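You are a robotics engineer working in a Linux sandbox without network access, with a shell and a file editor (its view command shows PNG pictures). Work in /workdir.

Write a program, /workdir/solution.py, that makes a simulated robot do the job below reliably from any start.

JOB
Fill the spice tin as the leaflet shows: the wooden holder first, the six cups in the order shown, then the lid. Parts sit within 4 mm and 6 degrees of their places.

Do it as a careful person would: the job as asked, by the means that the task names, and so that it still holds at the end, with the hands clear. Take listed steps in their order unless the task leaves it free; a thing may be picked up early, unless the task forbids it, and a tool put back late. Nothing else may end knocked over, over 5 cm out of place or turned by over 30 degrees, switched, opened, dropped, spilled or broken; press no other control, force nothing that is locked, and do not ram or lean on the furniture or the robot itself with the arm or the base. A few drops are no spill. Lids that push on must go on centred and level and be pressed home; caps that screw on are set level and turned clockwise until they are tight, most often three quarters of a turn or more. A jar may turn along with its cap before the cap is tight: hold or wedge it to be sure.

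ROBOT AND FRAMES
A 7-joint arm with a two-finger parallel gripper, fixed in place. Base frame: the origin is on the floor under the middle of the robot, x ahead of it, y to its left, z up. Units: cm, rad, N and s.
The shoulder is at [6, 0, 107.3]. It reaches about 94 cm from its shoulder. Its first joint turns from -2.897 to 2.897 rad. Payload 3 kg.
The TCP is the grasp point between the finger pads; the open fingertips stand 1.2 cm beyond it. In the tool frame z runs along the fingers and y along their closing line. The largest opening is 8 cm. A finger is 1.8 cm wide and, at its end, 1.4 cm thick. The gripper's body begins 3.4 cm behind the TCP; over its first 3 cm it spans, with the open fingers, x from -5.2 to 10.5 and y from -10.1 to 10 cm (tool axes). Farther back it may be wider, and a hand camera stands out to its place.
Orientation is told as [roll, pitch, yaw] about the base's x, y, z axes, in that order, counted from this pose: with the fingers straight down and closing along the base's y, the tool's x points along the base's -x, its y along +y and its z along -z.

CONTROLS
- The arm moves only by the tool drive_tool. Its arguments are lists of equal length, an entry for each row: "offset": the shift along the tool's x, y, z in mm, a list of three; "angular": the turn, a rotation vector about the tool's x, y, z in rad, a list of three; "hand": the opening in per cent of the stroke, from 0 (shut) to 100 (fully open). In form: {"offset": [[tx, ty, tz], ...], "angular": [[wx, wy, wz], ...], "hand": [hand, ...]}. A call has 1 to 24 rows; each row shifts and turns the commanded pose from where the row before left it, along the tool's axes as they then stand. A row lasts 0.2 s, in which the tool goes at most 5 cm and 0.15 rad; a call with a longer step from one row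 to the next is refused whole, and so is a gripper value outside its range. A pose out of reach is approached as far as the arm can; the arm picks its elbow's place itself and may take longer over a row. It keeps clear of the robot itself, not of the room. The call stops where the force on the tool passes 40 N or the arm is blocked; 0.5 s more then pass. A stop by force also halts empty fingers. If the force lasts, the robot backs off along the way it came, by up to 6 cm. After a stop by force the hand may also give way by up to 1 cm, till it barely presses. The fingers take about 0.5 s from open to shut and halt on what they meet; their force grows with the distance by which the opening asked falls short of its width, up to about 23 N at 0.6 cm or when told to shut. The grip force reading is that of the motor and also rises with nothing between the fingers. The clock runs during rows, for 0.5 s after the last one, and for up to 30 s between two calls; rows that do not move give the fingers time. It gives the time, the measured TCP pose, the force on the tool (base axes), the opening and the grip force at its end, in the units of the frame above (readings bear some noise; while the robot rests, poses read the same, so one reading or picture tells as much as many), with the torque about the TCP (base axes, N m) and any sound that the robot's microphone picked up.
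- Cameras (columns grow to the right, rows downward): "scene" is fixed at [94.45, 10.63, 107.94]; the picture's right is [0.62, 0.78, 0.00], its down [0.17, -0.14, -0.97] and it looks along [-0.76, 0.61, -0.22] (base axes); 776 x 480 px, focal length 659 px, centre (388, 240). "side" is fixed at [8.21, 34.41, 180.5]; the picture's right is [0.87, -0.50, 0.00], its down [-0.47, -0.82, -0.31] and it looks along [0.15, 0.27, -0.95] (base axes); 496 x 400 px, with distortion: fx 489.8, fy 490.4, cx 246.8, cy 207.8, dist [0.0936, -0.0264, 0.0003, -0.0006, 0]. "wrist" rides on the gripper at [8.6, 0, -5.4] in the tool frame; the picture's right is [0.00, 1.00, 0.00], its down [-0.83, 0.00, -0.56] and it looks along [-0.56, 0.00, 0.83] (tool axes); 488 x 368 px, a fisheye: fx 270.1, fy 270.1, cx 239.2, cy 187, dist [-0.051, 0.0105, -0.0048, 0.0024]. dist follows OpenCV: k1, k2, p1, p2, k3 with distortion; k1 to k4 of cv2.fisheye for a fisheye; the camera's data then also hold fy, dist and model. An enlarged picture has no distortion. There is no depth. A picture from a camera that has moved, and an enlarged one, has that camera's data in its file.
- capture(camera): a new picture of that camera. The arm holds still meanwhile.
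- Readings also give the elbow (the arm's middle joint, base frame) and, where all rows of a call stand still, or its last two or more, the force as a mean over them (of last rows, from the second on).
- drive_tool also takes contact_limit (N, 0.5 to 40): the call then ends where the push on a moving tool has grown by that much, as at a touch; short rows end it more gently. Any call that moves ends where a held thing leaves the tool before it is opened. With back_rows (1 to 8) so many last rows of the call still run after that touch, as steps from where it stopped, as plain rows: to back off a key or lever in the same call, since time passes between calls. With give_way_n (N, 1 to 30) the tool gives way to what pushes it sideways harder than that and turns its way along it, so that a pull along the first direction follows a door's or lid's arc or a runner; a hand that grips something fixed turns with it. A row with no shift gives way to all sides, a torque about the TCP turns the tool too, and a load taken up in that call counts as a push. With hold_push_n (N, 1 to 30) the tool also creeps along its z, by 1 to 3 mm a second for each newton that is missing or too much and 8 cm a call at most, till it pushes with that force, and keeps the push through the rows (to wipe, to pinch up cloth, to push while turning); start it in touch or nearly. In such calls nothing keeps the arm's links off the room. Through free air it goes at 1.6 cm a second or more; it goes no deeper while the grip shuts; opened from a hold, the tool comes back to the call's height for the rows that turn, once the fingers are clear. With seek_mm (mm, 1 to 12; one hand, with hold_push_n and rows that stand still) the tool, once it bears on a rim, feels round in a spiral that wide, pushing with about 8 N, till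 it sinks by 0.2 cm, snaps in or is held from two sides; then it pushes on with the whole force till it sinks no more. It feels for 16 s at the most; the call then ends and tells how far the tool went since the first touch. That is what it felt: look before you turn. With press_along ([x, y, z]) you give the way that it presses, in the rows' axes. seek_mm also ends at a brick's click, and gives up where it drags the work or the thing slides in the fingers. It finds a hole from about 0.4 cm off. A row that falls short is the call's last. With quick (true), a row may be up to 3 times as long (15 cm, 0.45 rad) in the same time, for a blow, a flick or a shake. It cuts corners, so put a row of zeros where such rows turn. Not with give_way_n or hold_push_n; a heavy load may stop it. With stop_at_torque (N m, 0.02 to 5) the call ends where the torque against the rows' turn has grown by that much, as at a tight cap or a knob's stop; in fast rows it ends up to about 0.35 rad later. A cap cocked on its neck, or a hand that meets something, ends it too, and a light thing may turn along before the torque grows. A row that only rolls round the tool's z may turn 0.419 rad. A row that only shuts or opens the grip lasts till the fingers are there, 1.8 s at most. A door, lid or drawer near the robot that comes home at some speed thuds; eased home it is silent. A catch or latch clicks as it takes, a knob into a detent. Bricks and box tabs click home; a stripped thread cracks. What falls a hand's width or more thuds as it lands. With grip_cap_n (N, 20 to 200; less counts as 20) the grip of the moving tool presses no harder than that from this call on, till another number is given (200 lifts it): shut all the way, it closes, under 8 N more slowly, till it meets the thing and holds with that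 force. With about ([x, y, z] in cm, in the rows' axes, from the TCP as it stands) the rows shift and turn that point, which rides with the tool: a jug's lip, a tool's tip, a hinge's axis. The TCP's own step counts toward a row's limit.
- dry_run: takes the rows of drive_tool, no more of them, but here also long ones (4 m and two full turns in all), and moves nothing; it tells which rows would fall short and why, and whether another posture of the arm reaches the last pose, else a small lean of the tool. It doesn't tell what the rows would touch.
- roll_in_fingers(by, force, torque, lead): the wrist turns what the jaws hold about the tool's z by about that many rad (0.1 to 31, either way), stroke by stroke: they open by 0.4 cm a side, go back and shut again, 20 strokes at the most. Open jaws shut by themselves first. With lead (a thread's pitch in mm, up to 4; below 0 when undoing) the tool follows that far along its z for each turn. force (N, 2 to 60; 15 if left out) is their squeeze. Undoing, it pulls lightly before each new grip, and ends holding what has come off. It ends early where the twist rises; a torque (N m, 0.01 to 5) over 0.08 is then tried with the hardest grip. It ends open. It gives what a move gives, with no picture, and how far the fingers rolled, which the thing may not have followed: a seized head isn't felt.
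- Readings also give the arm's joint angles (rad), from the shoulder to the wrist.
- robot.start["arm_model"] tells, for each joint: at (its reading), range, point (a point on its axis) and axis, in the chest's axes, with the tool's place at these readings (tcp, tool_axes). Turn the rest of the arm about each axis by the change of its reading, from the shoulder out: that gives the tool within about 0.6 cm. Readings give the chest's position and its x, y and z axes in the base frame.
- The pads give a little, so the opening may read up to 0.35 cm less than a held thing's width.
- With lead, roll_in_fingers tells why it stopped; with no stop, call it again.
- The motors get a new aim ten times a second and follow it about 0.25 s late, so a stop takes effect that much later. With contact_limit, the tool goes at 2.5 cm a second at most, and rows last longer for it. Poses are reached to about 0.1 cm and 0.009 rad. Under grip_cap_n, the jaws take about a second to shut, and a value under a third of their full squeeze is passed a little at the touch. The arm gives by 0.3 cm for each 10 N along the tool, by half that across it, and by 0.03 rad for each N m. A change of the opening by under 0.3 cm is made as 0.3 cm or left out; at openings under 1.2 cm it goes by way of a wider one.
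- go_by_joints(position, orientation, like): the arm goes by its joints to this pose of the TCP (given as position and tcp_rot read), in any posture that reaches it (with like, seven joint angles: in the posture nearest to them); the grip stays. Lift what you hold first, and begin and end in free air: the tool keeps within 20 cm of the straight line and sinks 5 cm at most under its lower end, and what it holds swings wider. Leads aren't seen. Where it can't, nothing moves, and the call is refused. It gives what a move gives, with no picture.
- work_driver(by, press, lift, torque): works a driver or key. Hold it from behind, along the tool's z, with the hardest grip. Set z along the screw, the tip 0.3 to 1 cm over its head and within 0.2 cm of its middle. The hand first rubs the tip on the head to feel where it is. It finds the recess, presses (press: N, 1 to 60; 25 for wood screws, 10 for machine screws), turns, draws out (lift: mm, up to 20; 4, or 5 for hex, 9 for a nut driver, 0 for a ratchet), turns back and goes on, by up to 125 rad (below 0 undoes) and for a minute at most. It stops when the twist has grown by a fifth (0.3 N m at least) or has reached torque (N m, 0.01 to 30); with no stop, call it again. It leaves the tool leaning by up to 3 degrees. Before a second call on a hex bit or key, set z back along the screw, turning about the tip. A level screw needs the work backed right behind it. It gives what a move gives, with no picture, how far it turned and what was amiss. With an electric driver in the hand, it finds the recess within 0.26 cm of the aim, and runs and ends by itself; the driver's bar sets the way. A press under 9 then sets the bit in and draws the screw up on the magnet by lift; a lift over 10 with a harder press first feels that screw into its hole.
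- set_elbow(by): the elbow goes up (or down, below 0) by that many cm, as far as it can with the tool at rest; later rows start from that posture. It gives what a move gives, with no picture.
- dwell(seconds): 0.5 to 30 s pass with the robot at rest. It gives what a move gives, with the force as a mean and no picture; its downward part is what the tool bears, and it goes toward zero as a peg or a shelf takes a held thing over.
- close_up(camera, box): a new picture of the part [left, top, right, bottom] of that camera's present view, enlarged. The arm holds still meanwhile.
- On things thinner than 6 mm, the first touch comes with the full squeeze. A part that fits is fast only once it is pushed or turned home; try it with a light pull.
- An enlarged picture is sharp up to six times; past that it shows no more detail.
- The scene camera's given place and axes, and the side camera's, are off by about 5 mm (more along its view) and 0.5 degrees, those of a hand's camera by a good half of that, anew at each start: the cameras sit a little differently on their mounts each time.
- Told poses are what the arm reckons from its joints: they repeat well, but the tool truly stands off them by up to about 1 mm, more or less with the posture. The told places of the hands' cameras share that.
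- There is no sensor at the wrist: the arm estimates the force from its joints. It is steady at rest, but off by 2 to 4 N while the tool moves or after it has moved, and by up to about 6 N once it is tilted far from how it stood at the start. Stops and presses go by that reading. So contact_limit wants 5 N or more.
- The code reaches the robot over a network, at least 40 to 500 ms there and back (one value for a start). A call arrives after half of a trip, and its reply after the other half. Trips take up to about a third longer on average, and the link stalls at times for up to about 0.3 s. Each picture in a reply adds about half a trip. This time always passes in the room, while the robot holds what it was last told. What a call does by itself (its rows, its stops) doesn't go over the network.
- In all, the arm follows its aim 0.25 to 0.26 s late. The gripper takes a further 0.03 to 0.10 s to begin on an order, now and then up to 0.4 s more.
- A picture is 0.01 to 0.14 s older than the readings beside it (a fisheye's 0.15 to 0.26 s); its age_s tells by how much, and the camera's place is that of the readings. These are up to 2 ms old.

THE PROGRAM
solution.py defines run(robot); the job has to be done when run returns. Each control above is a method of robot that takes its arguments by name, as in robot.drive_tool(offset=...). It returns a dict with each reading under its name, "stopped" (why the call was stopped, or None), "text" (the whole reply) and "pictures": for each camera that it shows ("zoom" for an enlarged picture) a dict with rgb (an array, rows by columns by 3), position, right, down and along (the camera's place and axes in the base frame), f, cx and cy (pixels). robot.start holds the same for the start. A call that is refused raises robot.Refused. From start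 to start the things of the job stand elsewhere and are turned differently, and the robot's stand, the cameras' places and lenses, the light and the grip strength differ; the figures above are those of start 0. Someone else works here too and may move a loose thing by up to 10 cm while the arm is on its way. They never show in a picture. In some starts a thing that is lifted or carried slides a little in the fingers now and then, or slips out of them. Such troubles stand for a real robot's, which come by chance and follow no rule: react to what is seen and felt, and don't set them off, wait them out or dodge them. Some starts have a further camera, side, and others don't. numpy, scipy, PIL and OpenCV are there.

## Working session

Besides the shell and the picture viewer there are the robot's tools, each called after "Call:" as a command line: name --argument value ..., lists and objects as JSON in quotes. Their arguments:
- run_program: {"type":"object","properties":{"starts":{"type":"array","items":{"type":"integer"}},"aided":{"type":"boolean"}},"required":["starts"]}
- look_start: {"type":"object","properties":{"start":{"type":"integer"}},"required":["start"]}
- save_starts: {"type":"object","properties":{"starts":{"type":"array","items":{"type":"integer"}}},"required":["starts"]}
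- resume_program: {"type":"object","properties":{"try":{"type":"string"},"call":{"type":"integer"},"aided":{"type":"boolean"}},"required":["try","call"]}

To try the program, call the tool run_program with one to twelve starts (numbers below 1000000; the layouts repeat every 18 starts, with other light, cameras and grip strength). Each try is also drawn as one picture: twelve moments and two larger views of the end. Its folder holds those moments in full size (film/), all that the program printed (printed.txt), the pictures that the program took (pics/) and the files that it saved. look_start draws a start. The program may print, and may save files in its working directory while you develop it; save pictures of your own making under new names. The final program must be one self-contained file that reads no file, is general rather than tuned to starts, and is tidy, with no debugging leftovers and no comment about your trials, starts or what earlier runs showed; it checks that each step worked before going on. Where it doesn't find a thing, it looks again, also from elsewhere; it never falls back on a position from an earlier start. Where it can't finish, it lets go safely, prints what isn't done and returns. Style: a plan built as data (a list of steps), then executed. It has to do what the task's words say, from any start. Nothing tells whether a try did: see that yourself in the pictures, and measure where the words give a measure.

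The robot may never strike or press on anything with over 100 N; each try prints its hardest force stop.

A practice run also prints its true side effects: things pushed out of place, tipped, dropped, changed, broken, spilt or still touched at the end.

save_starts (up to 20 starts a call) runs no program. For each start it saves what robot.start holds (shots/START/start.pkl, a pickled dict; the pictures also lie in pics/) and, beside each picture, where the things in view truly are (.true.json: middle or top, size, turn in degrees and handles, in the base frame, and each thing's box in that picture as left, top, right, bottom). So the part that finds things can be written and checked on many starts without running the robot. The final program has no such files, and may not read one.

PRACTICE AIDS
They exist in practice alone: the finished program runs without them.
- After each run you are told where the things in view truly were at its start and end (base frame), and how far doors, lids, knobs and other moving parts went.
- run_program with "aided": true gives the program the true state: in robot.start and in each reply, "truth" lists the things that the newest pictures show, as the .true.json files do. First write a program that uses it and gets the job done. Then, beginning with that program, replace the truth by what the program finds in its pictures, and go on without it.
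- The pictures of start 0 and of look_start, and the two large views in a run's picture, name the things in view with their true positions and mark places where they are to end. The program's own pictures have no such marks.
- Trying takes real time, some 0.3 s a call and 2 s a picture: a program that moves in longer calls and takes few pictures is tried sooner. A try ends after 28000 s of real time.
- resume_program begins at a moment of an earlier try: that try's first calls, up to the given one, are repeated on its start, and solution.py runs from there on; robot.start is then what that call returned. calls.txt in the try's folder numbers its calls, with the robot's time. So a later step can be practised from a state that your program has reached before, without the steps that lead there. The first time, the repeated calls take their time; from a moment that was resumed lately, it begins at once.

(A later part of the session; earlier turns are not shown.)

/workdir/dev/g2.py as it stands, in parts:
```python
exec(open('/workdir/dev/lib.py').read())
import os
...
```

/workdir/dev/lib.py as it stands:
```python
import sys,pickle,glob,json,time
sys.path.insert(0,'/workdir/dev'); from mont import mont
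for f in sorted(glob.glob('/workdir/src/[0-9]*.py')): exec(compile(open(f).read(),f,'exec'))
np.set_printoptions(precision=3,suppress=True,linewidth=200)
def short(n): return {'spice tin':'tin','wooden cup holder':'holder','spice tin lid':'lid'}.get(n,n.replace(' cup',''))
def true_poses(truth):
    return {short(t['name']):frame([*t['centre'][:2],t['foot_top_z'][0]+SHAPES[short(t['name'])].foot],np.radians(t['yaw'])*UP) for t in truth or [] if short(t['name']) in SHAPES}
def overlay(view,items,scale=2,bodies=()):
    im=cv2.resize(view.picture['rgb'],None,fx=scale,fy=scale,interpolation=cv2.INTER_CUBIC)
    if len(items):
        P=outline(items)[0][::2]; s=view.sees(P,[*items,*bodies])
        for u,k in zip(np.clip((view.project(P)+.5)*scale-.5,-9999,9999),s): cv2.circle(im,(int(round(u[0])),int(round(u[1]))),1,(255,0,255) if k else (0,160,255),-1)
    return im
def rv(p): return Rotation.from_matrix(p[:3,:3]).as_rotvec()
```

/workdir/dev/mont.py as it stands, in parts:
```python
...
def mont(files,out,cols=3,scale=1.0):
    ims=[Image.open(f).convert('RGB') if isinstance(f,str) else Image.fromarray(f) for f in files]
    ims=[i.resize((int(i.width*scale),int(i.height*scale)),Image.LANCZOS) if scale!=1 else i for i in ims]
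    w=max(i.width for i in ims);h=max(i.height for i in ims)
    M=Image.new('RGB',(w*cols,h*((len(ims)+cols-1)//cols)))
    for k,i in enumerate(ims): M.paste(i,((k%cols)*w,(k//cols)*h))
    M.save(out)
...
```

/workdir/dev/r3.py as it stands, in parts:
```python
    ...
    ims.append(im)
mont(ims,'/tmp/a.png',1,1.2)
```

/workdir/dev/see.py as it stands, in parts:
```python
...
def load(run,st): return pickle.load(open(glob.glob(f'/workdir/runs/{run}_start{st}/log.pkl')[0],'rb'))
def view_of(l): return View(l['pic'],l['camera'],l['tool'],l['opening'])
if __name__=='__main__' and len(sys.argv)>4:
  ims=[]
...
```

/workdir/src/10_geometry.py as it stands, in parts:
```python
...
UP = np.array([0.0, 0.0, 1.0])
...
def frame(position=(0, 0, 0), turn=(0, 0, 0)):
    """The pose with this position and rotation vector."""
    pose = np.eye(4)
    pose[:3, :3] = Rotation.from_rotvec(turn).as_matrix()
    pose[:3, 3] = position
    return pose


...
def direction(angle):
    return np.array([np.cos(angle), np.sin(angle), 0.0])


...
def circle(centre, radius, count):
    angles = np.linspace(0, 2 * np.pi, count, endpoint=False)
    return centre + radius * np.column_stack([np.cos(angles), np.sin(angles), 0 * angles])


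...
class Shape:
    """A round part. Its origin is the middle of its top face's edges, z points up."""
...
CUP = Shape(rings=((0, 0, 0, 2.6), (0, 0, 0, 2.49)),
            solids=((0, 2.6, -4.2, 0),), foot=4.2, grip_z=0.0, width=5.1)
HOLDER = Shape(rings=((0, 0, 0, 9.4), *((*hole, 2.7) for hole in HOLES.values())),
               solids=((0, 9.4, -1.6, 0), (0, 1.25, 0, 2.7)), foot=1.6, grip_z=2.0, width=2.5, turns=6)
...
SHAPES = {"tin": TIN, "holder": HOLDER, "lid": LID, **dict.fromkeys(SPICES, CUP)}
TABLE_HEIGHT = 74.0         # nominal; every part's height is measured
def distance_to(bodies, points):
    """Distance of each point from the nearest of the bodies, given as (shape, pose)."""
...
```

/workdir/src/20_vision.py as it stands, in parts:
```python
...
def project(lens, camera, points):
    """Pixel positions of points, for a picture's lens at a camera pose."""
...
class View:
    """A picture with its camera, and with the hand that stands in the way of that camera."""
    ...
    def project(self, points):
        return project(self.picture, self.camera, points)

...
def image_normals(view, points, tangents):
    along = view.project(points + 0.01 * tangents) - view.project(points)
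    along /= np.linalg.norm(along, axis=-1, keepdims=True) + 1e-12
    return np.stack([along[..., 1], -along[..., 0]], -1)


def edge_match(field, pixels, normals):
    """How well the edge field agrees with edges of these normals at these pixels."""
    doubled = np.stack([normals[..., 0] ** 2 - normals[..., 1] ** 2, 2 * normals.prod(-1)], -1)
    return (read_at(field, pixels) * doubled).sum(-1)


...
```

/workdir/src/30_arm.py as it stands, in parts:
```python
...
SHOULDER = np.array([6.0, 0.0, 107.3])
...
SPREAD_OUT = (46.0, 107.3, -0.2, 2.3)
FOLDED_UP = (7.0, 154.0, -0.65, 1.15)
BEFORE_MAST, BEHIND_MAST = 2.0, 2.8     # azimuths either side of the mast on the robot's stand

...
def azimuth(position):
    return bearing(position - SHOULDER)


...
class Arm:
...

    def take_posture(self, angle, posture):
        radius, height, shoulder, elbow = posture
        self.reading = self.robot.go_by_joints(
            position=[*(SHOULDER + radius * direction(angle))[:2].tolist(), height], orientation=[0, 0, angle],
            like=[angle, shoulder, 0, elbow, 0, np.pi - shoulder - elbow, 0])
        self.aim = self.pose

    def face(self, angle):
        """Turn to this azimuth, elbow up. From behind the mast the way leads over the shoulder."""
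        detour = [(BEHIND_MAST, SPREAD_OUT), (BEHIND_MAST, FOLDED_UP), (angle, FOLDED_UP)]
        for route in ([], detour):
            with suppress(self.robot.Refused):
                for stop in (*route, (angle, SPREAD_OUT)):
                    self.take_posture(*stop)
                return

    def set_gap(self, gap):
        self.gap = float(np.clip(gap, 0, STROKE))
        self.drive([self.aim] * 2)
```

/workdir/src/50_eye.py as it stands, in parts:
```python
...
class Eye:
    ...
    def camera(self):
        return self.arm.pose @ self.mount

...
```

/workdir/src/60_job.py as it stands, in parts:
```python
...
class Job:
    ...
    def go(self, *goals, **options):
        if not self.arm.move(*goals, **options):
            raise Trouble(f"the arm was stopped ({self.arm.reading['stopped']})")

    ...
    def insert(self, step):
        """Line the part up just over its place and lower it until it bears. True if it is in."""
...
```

```bash
cd /workdir && cat > /tmp/e.py <<'EOF'
import sys,re; sys.path.insert(0,'/workdir/dev'); from sub import sub
s=open('/workdir/src/30_arm.py').read(); i=s.index('    def take_posture'); j=s.index('    def set_gap')
s=s[:i]+'''    def take_posture(self, angle, posture):
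        """Go by the joints to a posture at about this azimuth. False if there is no way."""
        radius, height, shoulder, elbow = posture
        for turn in (angle, angle + 0.04, angle - 0.04, angle - 0.08):
            first = min(turn, 2.7)      # near its limit, the first joint leaves the rest to the third
            with suppress(self.robot.Refused):
                self.reading = self.robot.go_by_joints(
                    position=[*(SHOULDER + radius * direction(turn))[:2].tolist(), height],
                    orientation=[0, 0, turn],
                    like=[first, shoulder, turn - first, elbow, 0, np.pi - shoulder - elbow, 0])
                self.aim = self.pose
                return True
        return False

    def face(self, angle):
        """Turn to this azimuth, elbow up. From behind the mast the way leads over the shoulder."""
        detour = ((BEHIND_MAST, SPREAD_OUT), (BEHIND_MAST, FOLDED_UP), (angle, FOLDED_UP), (angle, SPREAD_OUT))
        return self.take_posture(angle, SPREAD_OUT) or all(self.take_posture(*stop) for stop in detour)

'''+s[j:]
s=s.replace('= 2.0, 2.8 ','= 2.0, 3.0 ')
open('/workdir/src/30_arm.py','w').write(s)
sub('src/60_job.py',('''({self.arm.reading['stopped']})")''','''({self.arm.reading['stopped'] or 'out of reach'})")'''))
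EOF
python /tmp/e.py; cat > dev/k1.py <<'EOF'
exec(open('/workdir/dev/lib.py').read())
SC=[]
for f in sorted(glob.glob('/workdir/runs/*/scenes.pkl')):
    for s in pickle.load(open(f,'rb')):
        s['run']=f.split('/')[-2]; s['V']=[View(v['pic'],v['camera'],v['tool'],v['opening']) for v in s['views']]; SC.append(s)
if __name__=='__main__' and len(sys.argv)>1 and sys.argv[1]=='show':
  ims=[]
  for i,s in enumerate(SC):
    t=s['truth'].get(s['name']); print(i,s['run'],s['name'],t and (t['centre'],t['tilt'],t['yaw'],t['size']),s['last'].round(1))
    if t and t['tilt']>5:
        row=[]
        for v in s['V']:
            u=v.project(np.array(t['centre'],float)).round().astype(int)+60; im=np.pad(v.picture['rgb'],((60,60),(60,60),(0,0)))[max(0,u[1]-50):u[1]+50,max(0,u[0]-50):u[0]+50]
            im=cv2.resize(im,(190,190),interpolation=cv2.INTER_CUBIC) if im.size else np.zeros((190,190,3),np.uint8); cv2.putText(im,'%d %s %d'%(i,s['name'],t['tilt']),(3,12),0,.4,(255,255,0),1); ims.append(im)
  mont(ims,'/tmp/a.png',8,1)
EOF
python dev/k1.py show
```

```text
0 013_start53 chilli ([-0.3, 68.9, 76.6], 90, 95.0, [5.2, 5.2, 4.2]) [10.4 72.2 85. ]
1 013_start53 turmeric ([26.7, 60.2, 76.1], 0, -9.0, [5.2, 5.2, 4.2]) [23.5 64.8 85.1]
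2 013_start53 salt ([5.3, 61.3, 76.1], 0, 96.0, [5.2, 5.2, 4.2]) [10.2 62.5 85. ]
3 013_start53 mustard ([15.5, 56.8, 77.1], 49, -79.0, [5.2, 5.2, 4.2]) [14.7 60.5 85.1]
4 013_start54 chilli ([1.1, 64.7, 76.1], 180, 57.0, [5.2, 5.2, 4.2]) [14.1 72.1 85.2]
5 013_start54 cumin None [12.9 71.8 85. ]
6 013_start54 fennel None [25.7 74.9 85.1]
7 013_start54 salt None [19.6 64.3 85.1]
8 013_start55 chilli ([-1.0, 69.7, 76.6], 90, 94.0, [5.2, 5.2, 4.2]) [ 9.3 72.5 85.1]
9 013_start55 turmeric ([29.2, 63.3, 76.6], 90, 66.0, [5.2, 5.2, 4.2]) [21.8 68.9 85.1]
10 013_start55 fennel ([9.2, 58.7, 76.1], 0, 174.0, [5.2, 5.2, 4.2]) [10.1 64.3 85. ]
11 013_start55 salt ([8.8, 58.2, 80.2], 50, -72.0, [5.2, 5.2, 4.2]) [13.4 61.9 85.1]
12 013_start56 chilli ([11.7, 73.2, 76.1], 0, -85.0, [5.2, 5.2, 4.2]) [15.7 74.7 85.1]
13 013_start56 turmeric ([31.1, 74.3, 77.5], 37, 180.0, [5.2, 5.2, 4.2]) [31.4 73.6 85. ]
14 013_start56 salt ([17.8, 55.5, 76.1], 180, 142.0, [5.2, 5.2, 4.2]) [25.3 67.6 85. ]
15 013_start56 mustard ([25.9, 53.8, 76.1], 180, -112.0, [5.2, 5.2, 4.2]) [24.8 64.4 85. ]
```

View /tmp/a.png

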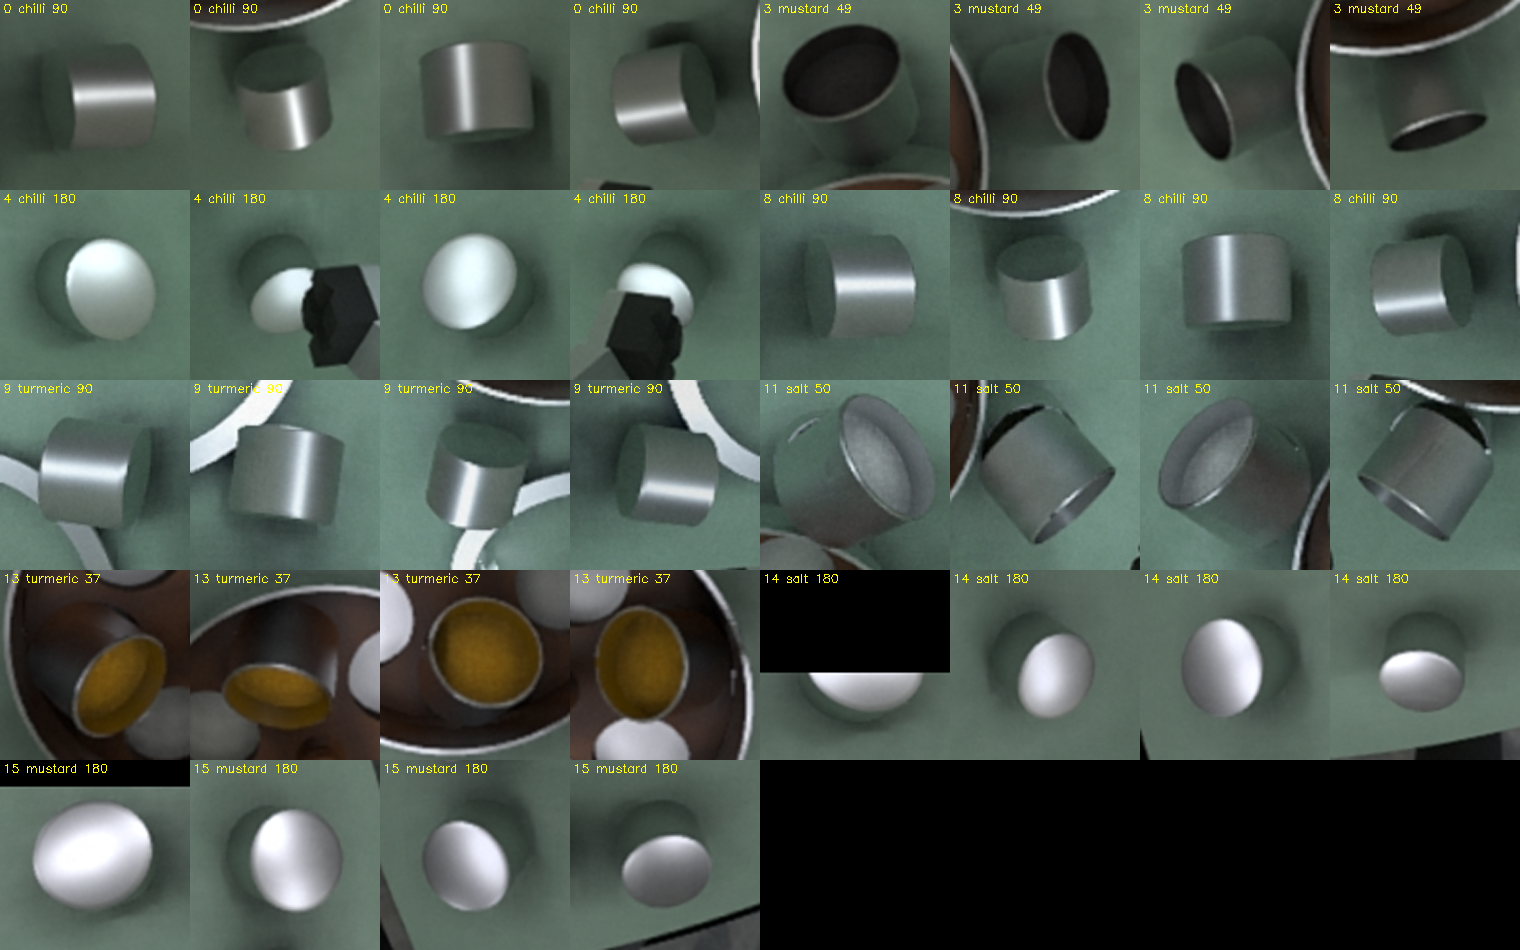

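```bash
cd /workdir && cat > src/25_fallen.py <<'EOF'


def unit(vectors):
    return vectors / (np.linalg.norm(vectors, axis=-1, keepdims=True) + 1e-12)


def silhouette_match(view, field, middles, axes):
    """How well cups with these middles and axes agree with a picture's edge field."""
    spokes, half = circle(np.zeros(3), 1.0, 14), CUP.foot / 2
    front = spokes[spokes[:, 0] > 0]
    walls = [(0, side * CUP.radius, height) for side in (-1, 1) for height in (-1.4, 0, 1.4)]
    points = np.vstack([CUP.radius * spokes + half * UP, CUP.radius * front - half * UP, walls])
    tangents = np.vstack([np.cross(UP, spokes), np.cross(UP, front), [UP] * len(walls)])
    sights = view.camera[:3, 3] - middles
    nearer = axes * np.sign((axes * sights).sum(-1, keepdims=True))
    sideways = unit(np.cross(nearer, sights))
    turns = np.stack([np.cross(sideways, nearer), sideways, nearer], 1)
    points = points @ turns + middles[:, None]
    return edge_match(field, view.project(points), image_normals(view, points, tangents @ turns)).mean(-1)


def spot_fallen(views, centre, span, bodies):
    """The middle and axis of the cup, lying any way, that the pictures agree on best, and how well."""
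    random = np.random.default_rng()
    low, high = np.r_[centre[:2] - span, TABLE_HEIGHT + 2], np.r_[centre[:2] + span, TABLE_HEIGHT + 7]
    middles, axes = random.uniform(low, high, (120000, 3)), unit(random.normal(size=(120000, 3)))
    steel = [(shape, pose) for shape, pose in bodies if shape is not HOLDER]
    for blur, kept in ((3.5, 1500), (2.8, 500), (2.2, 200), (1.7, 100), (1.3, 50), (1.0, 20), (0.8, 10), (0.6, 1)):
        free = (distance_to(steel, middles) > 1.8) & (middles[:, 2] > low[2] - 0.2)
        middles, axes = middles[free], axes[free]
        scores = sum(silhouette_match(view, cv2.GaussianBlur(view.field, (0, 0), blur), middles, axes)
                     for view in views) / len(views)
        best = np.argsort(-scores)[:kept]
        found = middles[best[0]], axes[best[0]], scores[best[0]]
        count = max(4000, 12 * kept)
        middles = np.resize(middles[best], (count, 3)) + random.normal(0, 0.1 * blur, (count, 3))
        axes = unit(np.resize(axes[best], (count, 3)) + random.normal(0, 0.04 * blur, (count, 3)))
    return found
EOF
cat > dev/k2.py <<'EOF'
import sys; sys.argv=sys.argv[:1]+['x']+sys.argv[1:]
exec(open('/workdir/dev/k1.py').read())
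def draw(v,m,a):
    im=v.picture['rgb'].copy(); im=cv2.resize(im,None,fx=2,fy=2); x=unit(np.cross(a,[.3,.5,.8])); R=np.array([x,np.cross(a,x),a])
    for h in (-2.1,2.1):
        for u in v.project(circle(h*UP,2.6,20)@R+m): cv2.circle(im,tuple((2*u+.5).round().astype(int).tolist()),1,(255,0,255),-1)
    u=np.clip((2*v.project(m)).round().astype(int),0,[975,735])+100; return np.pad(im,((100,100),(100,100),(0,0)))[u[1]-90:u[1]+90,u[0]-90:u[0]+90].copy()
ims=[]
for i,s in enumerate(SC):
    t=s['truth'].get(s['name']); B=[(SHAPES[n],p) for n,p in s['poses'].items()]
    # earlier dropped cups count as known
    for o in SC[:i]:
        if o['run']==s['run'] and 'found' in o: B.append((Shape((),((0,2.3,-2.3,2.3),),0),frame(o['found'])))
    t0=time.time(); m,a,q=spot_fallen(s['V'][:3],s['last'],18,B); s['found']=m
    print(i,s['name'],'q %.2f'%q,m.round(1),'tilt %.0f'%np.degrees(np.arccos(abs(a[2]))),t and ((m-t['centre']).round(2),t['tilt']),'%.0fs'%(time.time()-t0),flush=True)
    for v in s['V'][:2]: im=draw(v,m,a); cv2.putText(im,'%d %.2f'%(i,q),(3,12),0,.4,(255,255,0),1); ims.append(im)
mont(ims,'/tmp/a.png',8,1)
EOF
python dev/k2.py
```

```text
0 chilli q 0.59 [12.1 64.7 75.8] tilt 16 (array([12.4 , -4.19, -0.78]), 90) 3s
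1 turmeric q 0.81 [26.8 60.1 76.1] tilt 5 (array([ 0.07, -0.06, -0.05]), 0) 2s
2 salt q 0.72 [ 5.1 61.2 76.2] tilt 8 (array([-0.18, -0.09,  0.1 ]), 0) 2s
3 mustard q 0.71 [15.6 56.8 76.9] tilt 50 (array([ 0.09, -0.05, -0.2 ]), 49) 2s
4 chilli q 0.62 [ 1.1 64.8 75.8] tilt 2 (array([ 0.02,  0.12, -0.27]), 180) 2s
5 cumin q 0.55 [17.3 67.5 75.8] tilt 16 None 2s
6 fennel q 0.56 [23.8 67.4 75.9] tilt 14 None 2s
7 salt q 0.72 [15.1 60.5 76.2] tilt 2 None 2s
8 chilli q 0.57 [11.7 64.6 75.8] tilt 16 (array([12.68, -5.06, -0.75]), 90) 2s
9 turmeric q 0.55 [18.2 64.9 75.9] tilt 11 (array([-11.01,   1.63,  -0.73]), 90) 2s
10 fennel q 0.73 [ 8.8 58.5 75.8] tilt 8 (array([-0.41, -0.2 , -0.29]), 0) 2s
11 salt q 0.49 [21.2 71.2 75.8] tilt 51 (array([12.37, 12.98, -4.39]), 50) 2s
12 chilli q 0.77 [11.7 73.2 76. ] tilt 4 (array([-0.03, -0.04, -0.11]), 0) 3s
13 turmeric q 0.69 [31.1 74.4 77.3] tilt 34 (array([-0.  ,  0.11, -0.23]), 37) 2s
14 salt q 0.56 [17.6 55.9 75.8] tilt 12 (array([-0.18,  0.41, -0.29]), 180) 2s
15 mustard q 0.70 [25.9 53.9 75.8] tilt 5 (array([-0.02,  0.12, -0.29]), 180) 2s
```

```bash
cd /workdir && ls && cat build.sh && wc -l src/*.py && cat src/10_geometry.py src/20_vision.py
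```

```text
build.sh
dev
old
pics
runs
shots
solution.py
src
start0
#!/bin/sh
cd /workdir
if [ "$1" = final ]; then cat src/[0-9]*.py > solution.py; else cat src/[0-9]*.py dev/tail.py > solution.py; fi
if [ "$1" = inject ]; then python -c "print(open('dev/inject.py').read() % open('dev/faults.txt').read())" >> solution.py; fi
python -c "import ast;ast.parse(open('solution.py').read())" && wc -l solution.py
  110 src/10_geometry.py
  291 src/20_vision.py
   38 src/25_fallen.py
  151 src/30_arm.py
   69 src/40_grip.py
  141 src/50_eye.py
  324 src/60_job.py
 1124 total
"""Fill the spice tin as its leaflet shows: the holder, the six cups, then the lid.

Every part is found with the hand camera, measured again in the fingers, lowered under a
force guard and checked in a new picture. Units: cm, rad, N. Poses are 4 x 4 matrices.
"""
from contextlib import suppress
from dataclasses import dataclass

import cv2
import numpy as np
from scipy.optimize import least_squares
from scipy.spatial.transform import Rotation

UP = np.array([0.0, 0.0, 1.0])


# ---------------------------------------------------------------- poses

def frame(position=(0, 0, 0), turn=(0, 0, 0)):
    """The pose with this position and rotation vector."""
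    pose = np.eye(4)
    pose[:3, :3] = Rotation.from_rotvec(turn).as_matrix()
    pose[:3, 3] = position
    return pose


def nudge(pose, shift=(0, 0, 0), turn=(0, 0, 0)):
    """The pose shifted along, and turned on the spot about, the base's axes."""
    moved = frame(pose[:3, 3] + shift, turn)
    moved[:3, :3] = moved[:3, :3] @ pose[:3, :3]
    return moved


def carry(pose, points):
    return points @ pose[:3, :3].T + pose[:3, 3]


def relative(pose, other):
    return np.linalg.inv(pose) @ other


def bearing(vector):
    return np.arctan2(vector[1], vector[0])


def direction(angle):
    return np.array([np.cos(angle), np.sin(angle), 0.0])


def wrap(angle, period=2 * np.pi):
    return (angle + period / 2) % period - period / 2


def tilt(pose):
    return np.arccos(np.clip(pose[2, 2], -1, 1))


def apart(pose, other):
    """Distance between two poses as seen from above."""
    return np.linalg.norm(pose[:2, 3] - other[:2, 3])


def circle(centre, radius, count):
    angles = np.linspace(0, 2 * np.pi, count, endpoint=False)
    return centre + radius * np.column_stack([np.cos(angles), np.sin(angles), 0 * angles])


# ---------------------------------------------------------------- parts

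@dataclass(frozen=True)
class Shape:
    """A round part. Its origin is the middle of its top face's edges, z points up."""
    rings: tuple            # visible circular edges: x, y, z, radius
    solids: tuple           # tubes about its axis: inner radius, outer radius, bottom, top
    foot: float             # from the origin down to what it stands on
    grip_z: float = 0.0     # height at which the fingers take it
    width: float = 0.0      # its width there
    turns: int = 72         # in how many turns about its axis it counts as the same

    @property
    def radius(self):
        return self.rings[0][3]


# The holder's holes by their hour in the leaflet's view from above; its x points to twelve.
HOLES = {hour: 6.2 * direction(-hour * np.pi / 6) for hour in range(1, 12, 2)}
CUP = Shape(rings=((0, 0, 0, 2.6), (0, 0, 0, 2.49)),
            solids=((0, 2.6, -4.2, 0),), foot=4.2, grip_z=0.0, width=5.1)
HOLDER = Shape(rings=((0, 0, 0, 9.4), *((*hole, 2.7) for hole in HOLES.values())),
               solids=((0, 9.4, -1.6, 0), (0, 1.25, 0, 2.7)), foot=1.6, grip_z=2.0, width=2.5, turns=6)
LID = Shape(rings=((0, 0, 0, 10.05), (0, 0, 0, 8.54)),
            solids=((8.5, 10.05, -0.85, 0), (0, 1.25, 0, 2.45)), foot=0.85, grip_z=1.8, width=2.5)
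TIN = Shape(rings=((0, 0, 0, 10.0), (0, 0, 0, 9.755)), solids=((9.75, 10.0, -5.1, 0),), foot=5.1)
SPICES = ("chilli", "turmeric", "cumin", "fennel", "salt", "mustard")
SHAPES = {"tin": TIN, "holder": HOLDER, "lid": LID, **dict.fromkeys(SPICES, CUP)}
TABLE_HEIGHT = 74.0         # nominal; every part's height is measured


def distance_to(bodies, points):
    """Distance of each point from the nearest of the bodies, given as (shape, pose)."""
    nearest = np.full(points.shape[:-1], np.inf)
    for shape, pose in bodies:
        local = (points - pose[:3, 3]) @ pose[:3, :3]
        radius, height = np.hypot(local[..., 0], local[..., 1]), local[..., 2]
        for inner, outer, bottom, top in shape.solids:
            across = np.maximum(radius - outer, inner - radius if inner else -np.inf)
            along = np.maximum(height - top, bottom - height)
            outside = np.hypot(np.maximum(across, 0), np.maximum(along, 0))
            nearest = np.minimum(nearest, outside + np.minimum(np.maximum(across, along), 0))
    return nearest


# ---------------------------------------------------------------- pictures

VIVID = 2 * np.eye(3) - 1 / 3     # doubles hue against brightness: steel differs little else


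def edge_field(image, blur):
    """Edge direction (as a doubled angle) at every pixel, of length 0 (flat) to 1 (clear)."""
    image = cv2.GaussianBlur(cv2.transform(image, VIVID), (0, 0), blur)
    slope = cv2.Sobel(image, -1, 1, 0) + 1j * cv2.Sobel(image, -1, 0, 1)
    power = (np.abs(slope) ** 2).sum(-1)
    grain = np.median(power[power > 0]) if power.any() else 1.0
    field = (slope ** 2).sum(-1) / (power + 6 * grain + 60)
    return np.dstack([field.real, field.imag]).astype(np.float32)


def read_at(image, pixels):
    """Values of an image at any array of pixel positions; zero outside of it."""
    flat = pixels.reshape(-1, 2).astype(np.float32)
    padded = np.resize(flat, (-(-len(flat) // 1000), 1000, 2))
    values = cv2.remap(image, padded, None, cv2.INTER_LINEAR)
    return values.reshape(-1, image.shape[2])[:len(flat)].reshape(*pixels.shape[:-1], -1)


def told_pose(picture):
    """The pose of a picture's camera as the robot tells it."""
    axes = np.column_stack([picture[axis] for axis in ("right", "down", "along")])
    return frame(picture["position"], Rotation.from_matrix(axes).as_rotvec())


def project(lens, camera, points):
    """Pixel positions of points, for a picture's lens at a camera pose."""
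    x, y, z = np.moveaxis((points - camera[:3, 3]) @ camera[:3, :3], -1, 0)
    if lens.get("model") == "fisheye":
        across = np.hypot(x, y) + 1e-9
        angle = np.arctan2(across, z)
        scale = angle * np.polyval([*lens["dist"][::-1], 1], np.minimum(angle, 1.3) ** 2) / across
    else:
        scale = 1 / np.maximum(z, 1e-3)
        if lens.get("model") == "radial":
            spread = np.minimum((x * x + y * y) * scale ** 2, 1)
            scale = scale * np.polyval([lens["dist"][1], lens["dist"][0], 1], spread)
    return np.stack([lens["f"] * x * scale + lens["cx"] - 0.5,
                     lens.get("fy", lens["f"]) * y * scale + lens["cy"] - 0.5], -1)


def finger_thickness(depth):
    """How thick a finger is at this depth along the tool's z."""
    return np.interp(depth, [-2.1, -0.3, 1.2], [2.7, 1.75, 1.45])


class View:
    """A picture with its camera, and with the hand that stands in the way of that camera."""

    def __init__(self, picture, camera=None, tool=None, opening=0.0):
        self.picture, self.tool, self.opening = picture, tool, opening
        self.camera = told_pose(picture) if camera is None else camera
        self.image = picture["rgb"].astype(np.float32)
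        self.smooth = cv2.GaussianBlur(self.image, (0, 0), 0.8)
        self.field = edge_field(self.image, 0.9)

    def project(self, points):
        return project(self.picture, self.camera, points)

    def sees(self, points, bodies=()):
        """Which points lie in the picture, hidden by neither the hand nor the bodies."""
        pixels = self.project(points)
        size = np.array(self.image.shape[1::-1])
        seen = np.all((pixels > 4) & (pixels < size - 5), -1)
        if self.picture.get("model") == "fisheye":
            seen &= np.linalg.norm(pixels - size / 2, axis=-1) < 0.56 * size[0]
        rays = self.camera[:3, 3] - points
        if self.tool is not None:
            eye, ahead = relative(self.tool, self.camera)[:3, 3], -rays @ self.tool[:3, :3]
            for depth in (1.2, 0.7, 0.1, -0.5, -1.3, -2.1, -3.3):
                share = (depth - eye[2]) / np.maximum(ahead[..., 2], 1e-6)
                x, y = eye[0] + share * ahead[..., 0], np.abs(eye[1] + share * ahead[..., 1])
                half = finger_thickness(depth) / 2
                finger = (np.abs(x) < 1.3) & (np.abs(y - self.opening / 2 - half) < half + 0.2)
                seen &= ~((share < 1) & (finger | ((depth < -3) & (x < 2.6))))
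        lengths = np.linalg.norm(rays, axis=-1, keepdims=True)
        steps = np.arange(0.1, 14, 0.25)
        along = points[..., None, :] + (rays / lengths)[..., None, :] * steps[:, None]
        margin = np.minimum(0.12, 0.2 * steps - 0.05)
        return seen & np.all(distance_to(bodies, along) > margin, -1)

    def colour_at(self, points):
        return np.log(read_at(self.smooth, self.project(points)) + 4)

    def table_colour(self):
        """The colour of the table top, the greenest large area; None if none stands out."""
        colours = cv2.blur(self.image, (5, 5))[::3, ::3].reshape(-1, 3)
        colours = np.log(colours[colours[:, 1] > 30] + 4)
        green = colours[:, 1] - colours[:, 0]
        neutral, greenest = np.percentile(green, [10, 94])
        return np.median(colours[np.abs(green - greenest) < 0.04], 0) if greenest - neutral > 0.12 else None


# ---------------------------------------------------------------- measuring a part

def outline(group, others=()):
    """Points along a group of bodies' edges, and the edges' directions there.

    The holder's edges are left out where a steel wall beside them mirrors the wood.
    """
    steel = [(shape, pose) for shape, pose in (*group, *others) if shape is not HOLDER]
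    points, tangents = [], []
    for shape, pose in group:
        for x, y, z, radius in shape.rings:
            spokes = circle(np.zeros(3), 1.0, int(60 * radius ** 0.6))
            ring = carry(pose, [x, y, z] + radius * spokes)
            shown = distance_to(steel if shape is HOLDER else [], ring) > 0.6
            points.append(ring[shown])
            tangents.append(np.cross(UP, spokes[shown]) @ pose[:3, :3].T)
    return np.vstack(points), np.vstack(tangents)


def image_normals(view, points, tangents):
    along = view.project(points + 0.01 * tangents) - view.project(points)
    along /= np.linalg.norm(along, axis=-1, keepdims=True) + 1e-12
    return np.stack([along[..., 1], -along[..., 0]], -1)


def edge_match(field, pixels, normals):
    """How well the edge field agrees with edges of these normals at these pixels."""
    doubled = np.stack([normals[..., 0] ** 2 - normals[..., 1] ** 2, 2 * normals.prod(-1)], -1)
    return (read_at(field, pixels) * doubled).sum(-1)


def search_change(view, points, tangents, pivot, spread):
    """The shift and turn within the spread that lay these edges best on the picture's.

    Random trials narrow down from a blurred edge field to a sharp one. They are drawn along
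    the directions in which the edges' image changes independently.
    """
    random = np.random.default_rng()
    normals, arms = image_normals(view, points, tangents), points - pivot
    moves = [*np.eye(3), *(np.cross(axis, arms) for axis in np.eye(3))]
    rates = [((view.project(points + 0.01 * move) - view.project(points)) * normals).sum(-1) / 0.01
             for move in moves]
    _, gains, ways = np.linalg.svd(np.transpose(rates) * spread / len(points) ** 0.5, full_matrices=False)
    best, reach, blur = np.zeros((1, 6)), np.ones(6), max(1.5, gains[0] / 6)
    while True:
        trials = np.repeat(best, 1800 // len(best), 0)
        trials = trials + (random.uniform(-1, 1, trials.shape) * reach) @ ways * spread
        trials = np.clip(np.vstack([best, trials]), -1.2 * spread, 1.2 * spread)
        turns = Rotation.from_rotvec(trials[:, 3:]).as_matrix().transpose(0, 2, 1)
        moved = arms @ turns + pivot + trials[:, None, :3]
        score = edge_match(cv2.GaussianBlur(view.field, (0, 0), blur), view.project(moved),
                           image_normals(view, moved, tangents @ turns)).mean(-1)
        best = trials[np.argsort(-score)[:24]]
        if blur < 0.8:
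            return best[0]
        reach = np.minimum(reach, 1.2 * blur / (gains + 1e-9))
        blur /= 1.6


def nearest_edges(view, pixels, normals, window):
    """Where the picture's edge lies along each normal, and how clear it is (0 to 1)."""
    offsets = np.arange(-window - 1, window + 1.01, 0.25)
    profiles = read_at(view.smooth, pixels[:, None] + offsets[:, None] * normals[:, None])
    contrast = np.linalg.norm((profiles[:, 6:] - profiles[:, :-6]) @ VIVID, axis=-1)
    offsets = offsets[4:-4]
    before, here, after = contrast[:, :-2], contrast[:, 1:-1], contrast[:, 2:]
    peaks = np.where((here >= before) & (here > after), np.sqrt(here), 0)
    pick = np.arange(len(pixels)), (peaks / (1 + (offsets / window) ** 2)).argmax(1)
    fine = 0.5 * (before - after)[pick] / np.minimum((before + after - 2 * here)[pick], -1e-6)
    found = pixels + (offsets[pick[1]] + 0.25 * np.clip(fine, -1, 1))[:, None] * normals
    return found, np.where(peaks[pick] > 0, np.clip(edge_match(view.field, found, normals), 0, 1), 0)


def fit(view, group, spread, others=()):
    """The motion that lays the edges of a rigid group of bodies on the picture's.

    The spread bounds its shift along the base's axes and its turn about them, at the first
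    body. Returns the share of the visible edges that the picture confirms, and the motion.
    """
    spread, pivot = np.maximum(spread, 1e-4), group[0][1][:3, 3]
    points, tangents = outline(group, others)

    def motion(change):
        return frame(pivot + change[:3], change[3:]) @ frame(-pivot)

    def visible(change):
        moved = [(shape, motion(change) @ pose) for shape, pose in group]
        return np.flatnonzero(view.sees(carry(motion(change), points), [*moved, *others]))

    def misses(change):
        return ((view.project(carry(motion(change), points[seen])) - edges) * normals).sum(-1)

    change, seen = np.zeros(6), visible(np.zeros(6))
    if len(seen) >= 50:
        few = seen[::max(1, len(seen) // 120)]
        change = search_change(view, points[few], tangents[few], pivot, spread)
        seen = visible(change)
    if len(seen) < 50:
        return 0.0, np.eye(4)
    for window in (2.5, 2.0, 1.5, 1.5):
        moved = carry(motion(change), points[seen])
        normals = image_normals(view, moved, tangents[seen] @ motion(change)[:3, :3].T)
        edges, clear = nearest_edges(view, view.project(moved), normals, window)
        for _ in range(3):
            weights = np.sqrt(clear / (1 + (misses(change) / (0.35 * window)) ** 2))
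            change = least_squares(lambda c: np.r_[weights * misses(c), 2 * c / spread],
                                   change, x_scale=spread, method="lm", max_nfev=30).x
    return float(np.mean((np.abs(misses(change)) < 1.4) & (clear > 0.25))), motion(change)


def best_fit(view, group, spread, others):
    """As fit; short of a clear result, it also tries nearer by, and onward from the best so far."""
    quality, motion = 0.0, np.eye(4)
    for share, onward in ((1.0, False), (0.3, False), (0.08, False), (1.0, True)):
        start = motion if onward else np.eye(4)
        found, further = fit(view, [(shape, start @ pose) for shape, pose in group], share * spread, others)
        if found > quality:
            quality, motion = found, further @ start
        if quality > 0.9:
            break
    return quality, motion


# ---------------------------------------------------------------- finding parts

# Against the table top: log red/green, log blue/green, log green; then the tolerance of each.
COLOURS = {
    "table": ((0.0, 0.0, -0.2), (0.09, 0.11, 1.2)),
    "steel": ((0.15, 0.09, 0.1), (0.08, 0.11, 0.9)),
    "wood": ((0.55, -0.22, -0.9), (0.22, 0.22, 0.8)),
    "chilli": ((1.05, 0.0, -1.25), (0.45, 0.25, 0.9)),
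    "turmeric": ((0.47, -1.0, -0.35), (0.2, 0.42, 0.8)),
    "cumin": ((0.41, -0.18, -1.05), (0.13, 0.18, 0.75)),
    "fennel": ((0.04, -0.36, -0.65), (0.12, 0.2, 0.75)),
    "salt": ((0.16, 0.11, -0.05), (0.08, 0.1, 0.6)),
    "mustard": ((0.21, 0.12, -1.35), (0.14, 0.15, 0.6)),
}
# How a part looks from above: in each zone (from radius, to radius) a colour shows or does not.
ZONES = {
    "tin": (("table", False, 7.5, 9.7), ("table", True, 10.4, 11.4)),
    "holder": (("wood", True, 0, 3.3), ("wood", True, 8.7, 9.3), ("wood", False, 10.5, 11.5)),
    "lid": (("steel", True, 8.7, 9.8), ("steel", False, 4.0, 7.8)),
    **{name: ((name, True, 0, 2.1), (name, False, 3.0, 3.8)) for name in SPICES},
}


def likeness(colours, name):
    """From 0 to 1: how much log colours, taken against the table's, look like the named one."""
    middle, tolerance = COLOURS[name]
    misses = (colours @ np.array([[1, -1, 0], [0, -1, 1], [0, 1, 0]]).T - middle) / tolerance
    return 1 / (1 + (misses ** 2).sum(-1) ** 2)


def spice_in(view, cup, table_colour):
    """The spice that the cup at this pose looks to hold."""
    points = np.vstack([circle(-0.3 * UP, radius, 24) for radius in (0.4, 0.9, 1.4)])
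    colour = np.percentile(view.colour_at(carry(cup, points)), 70, axis=0) - table_colour
    return max(SPICES, key=lambda name: likeness(colour, name))


def spot(view, name, centre, span, table_colour, bodies=()):
    """Up to three places, on the level of the centre, that look like the part; the best first."""
    shape = SHAPES[name]
    pitch = 0.15 if shape is CUP else 0.2
    half = int((shape.radius + 2) / pitch)
    steps = pitch * np.arange(-int(span / pitch) - half, int(span / pitch) + half + 1)
    grid = centre + np.stack(np.broadcast_arrays(steps, steps[:, None], 0.0), -1)
    seen = cv2.resize(view.sees(grid[::4, ::4], bodies).astype(np.float32), grid.shape[1::-1]) > 0.99
    pixels = view.project(grid)
    field = edge_field(read_at(view.image, pixels) * seen[..., None], 1.0)
    colours = np.log(read_at(view.smooth, pixels) + 4) - table_colour
    y, x = np.mgrid[-half:half + 1, -half:half + 1] * pitch
    radius, angle = np.hypot(x, y), 2 * np.arctan2(y, x)

    def gather(layer, kernel):
        return cv2.filter2D((layer * seen).astype(np.float32), -1, kernel)[half:-half, half:-half]

    def mean_over(zone, *layers):
        total = sum(gather(layer, zone * weight) for layer, weight in layers)
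        return np.clip(total / np.maximum(gather(seen, zone), 0.4 * zone.sum()), 0, 1)

    rims = sum(np.exp(-0.5 * ((radius - ring[3]) / (1.2 * pitch)) ** 2)
               for ring in shape.rings if ring[:2] == (0, 0))
    score = mean_over(rims, (field[..., 0], np.cos(angle)), (field[..., 1], np.sin(angle)))
    for colour, shows, inner, outer in ZONES[name]:
        match = likeness(colours, colour)
        score *= mean_over(1.0 * ((radius >= inner) & (radius <= outer)), (match if shows else 1 - match, 1))
    places, grid, least = [], grid[half:-half, half:-half], max(0.06, 0.4 * score.max())
    while len(places) < 3 and score.max() > least:
        places.append(grid[np.unravel_index(score.argmax(), score.shape)])
        score[np.linalg.norm(grid - places[-1], axis=-1) < 0.6 * shape.radius] = 0
    return places
```

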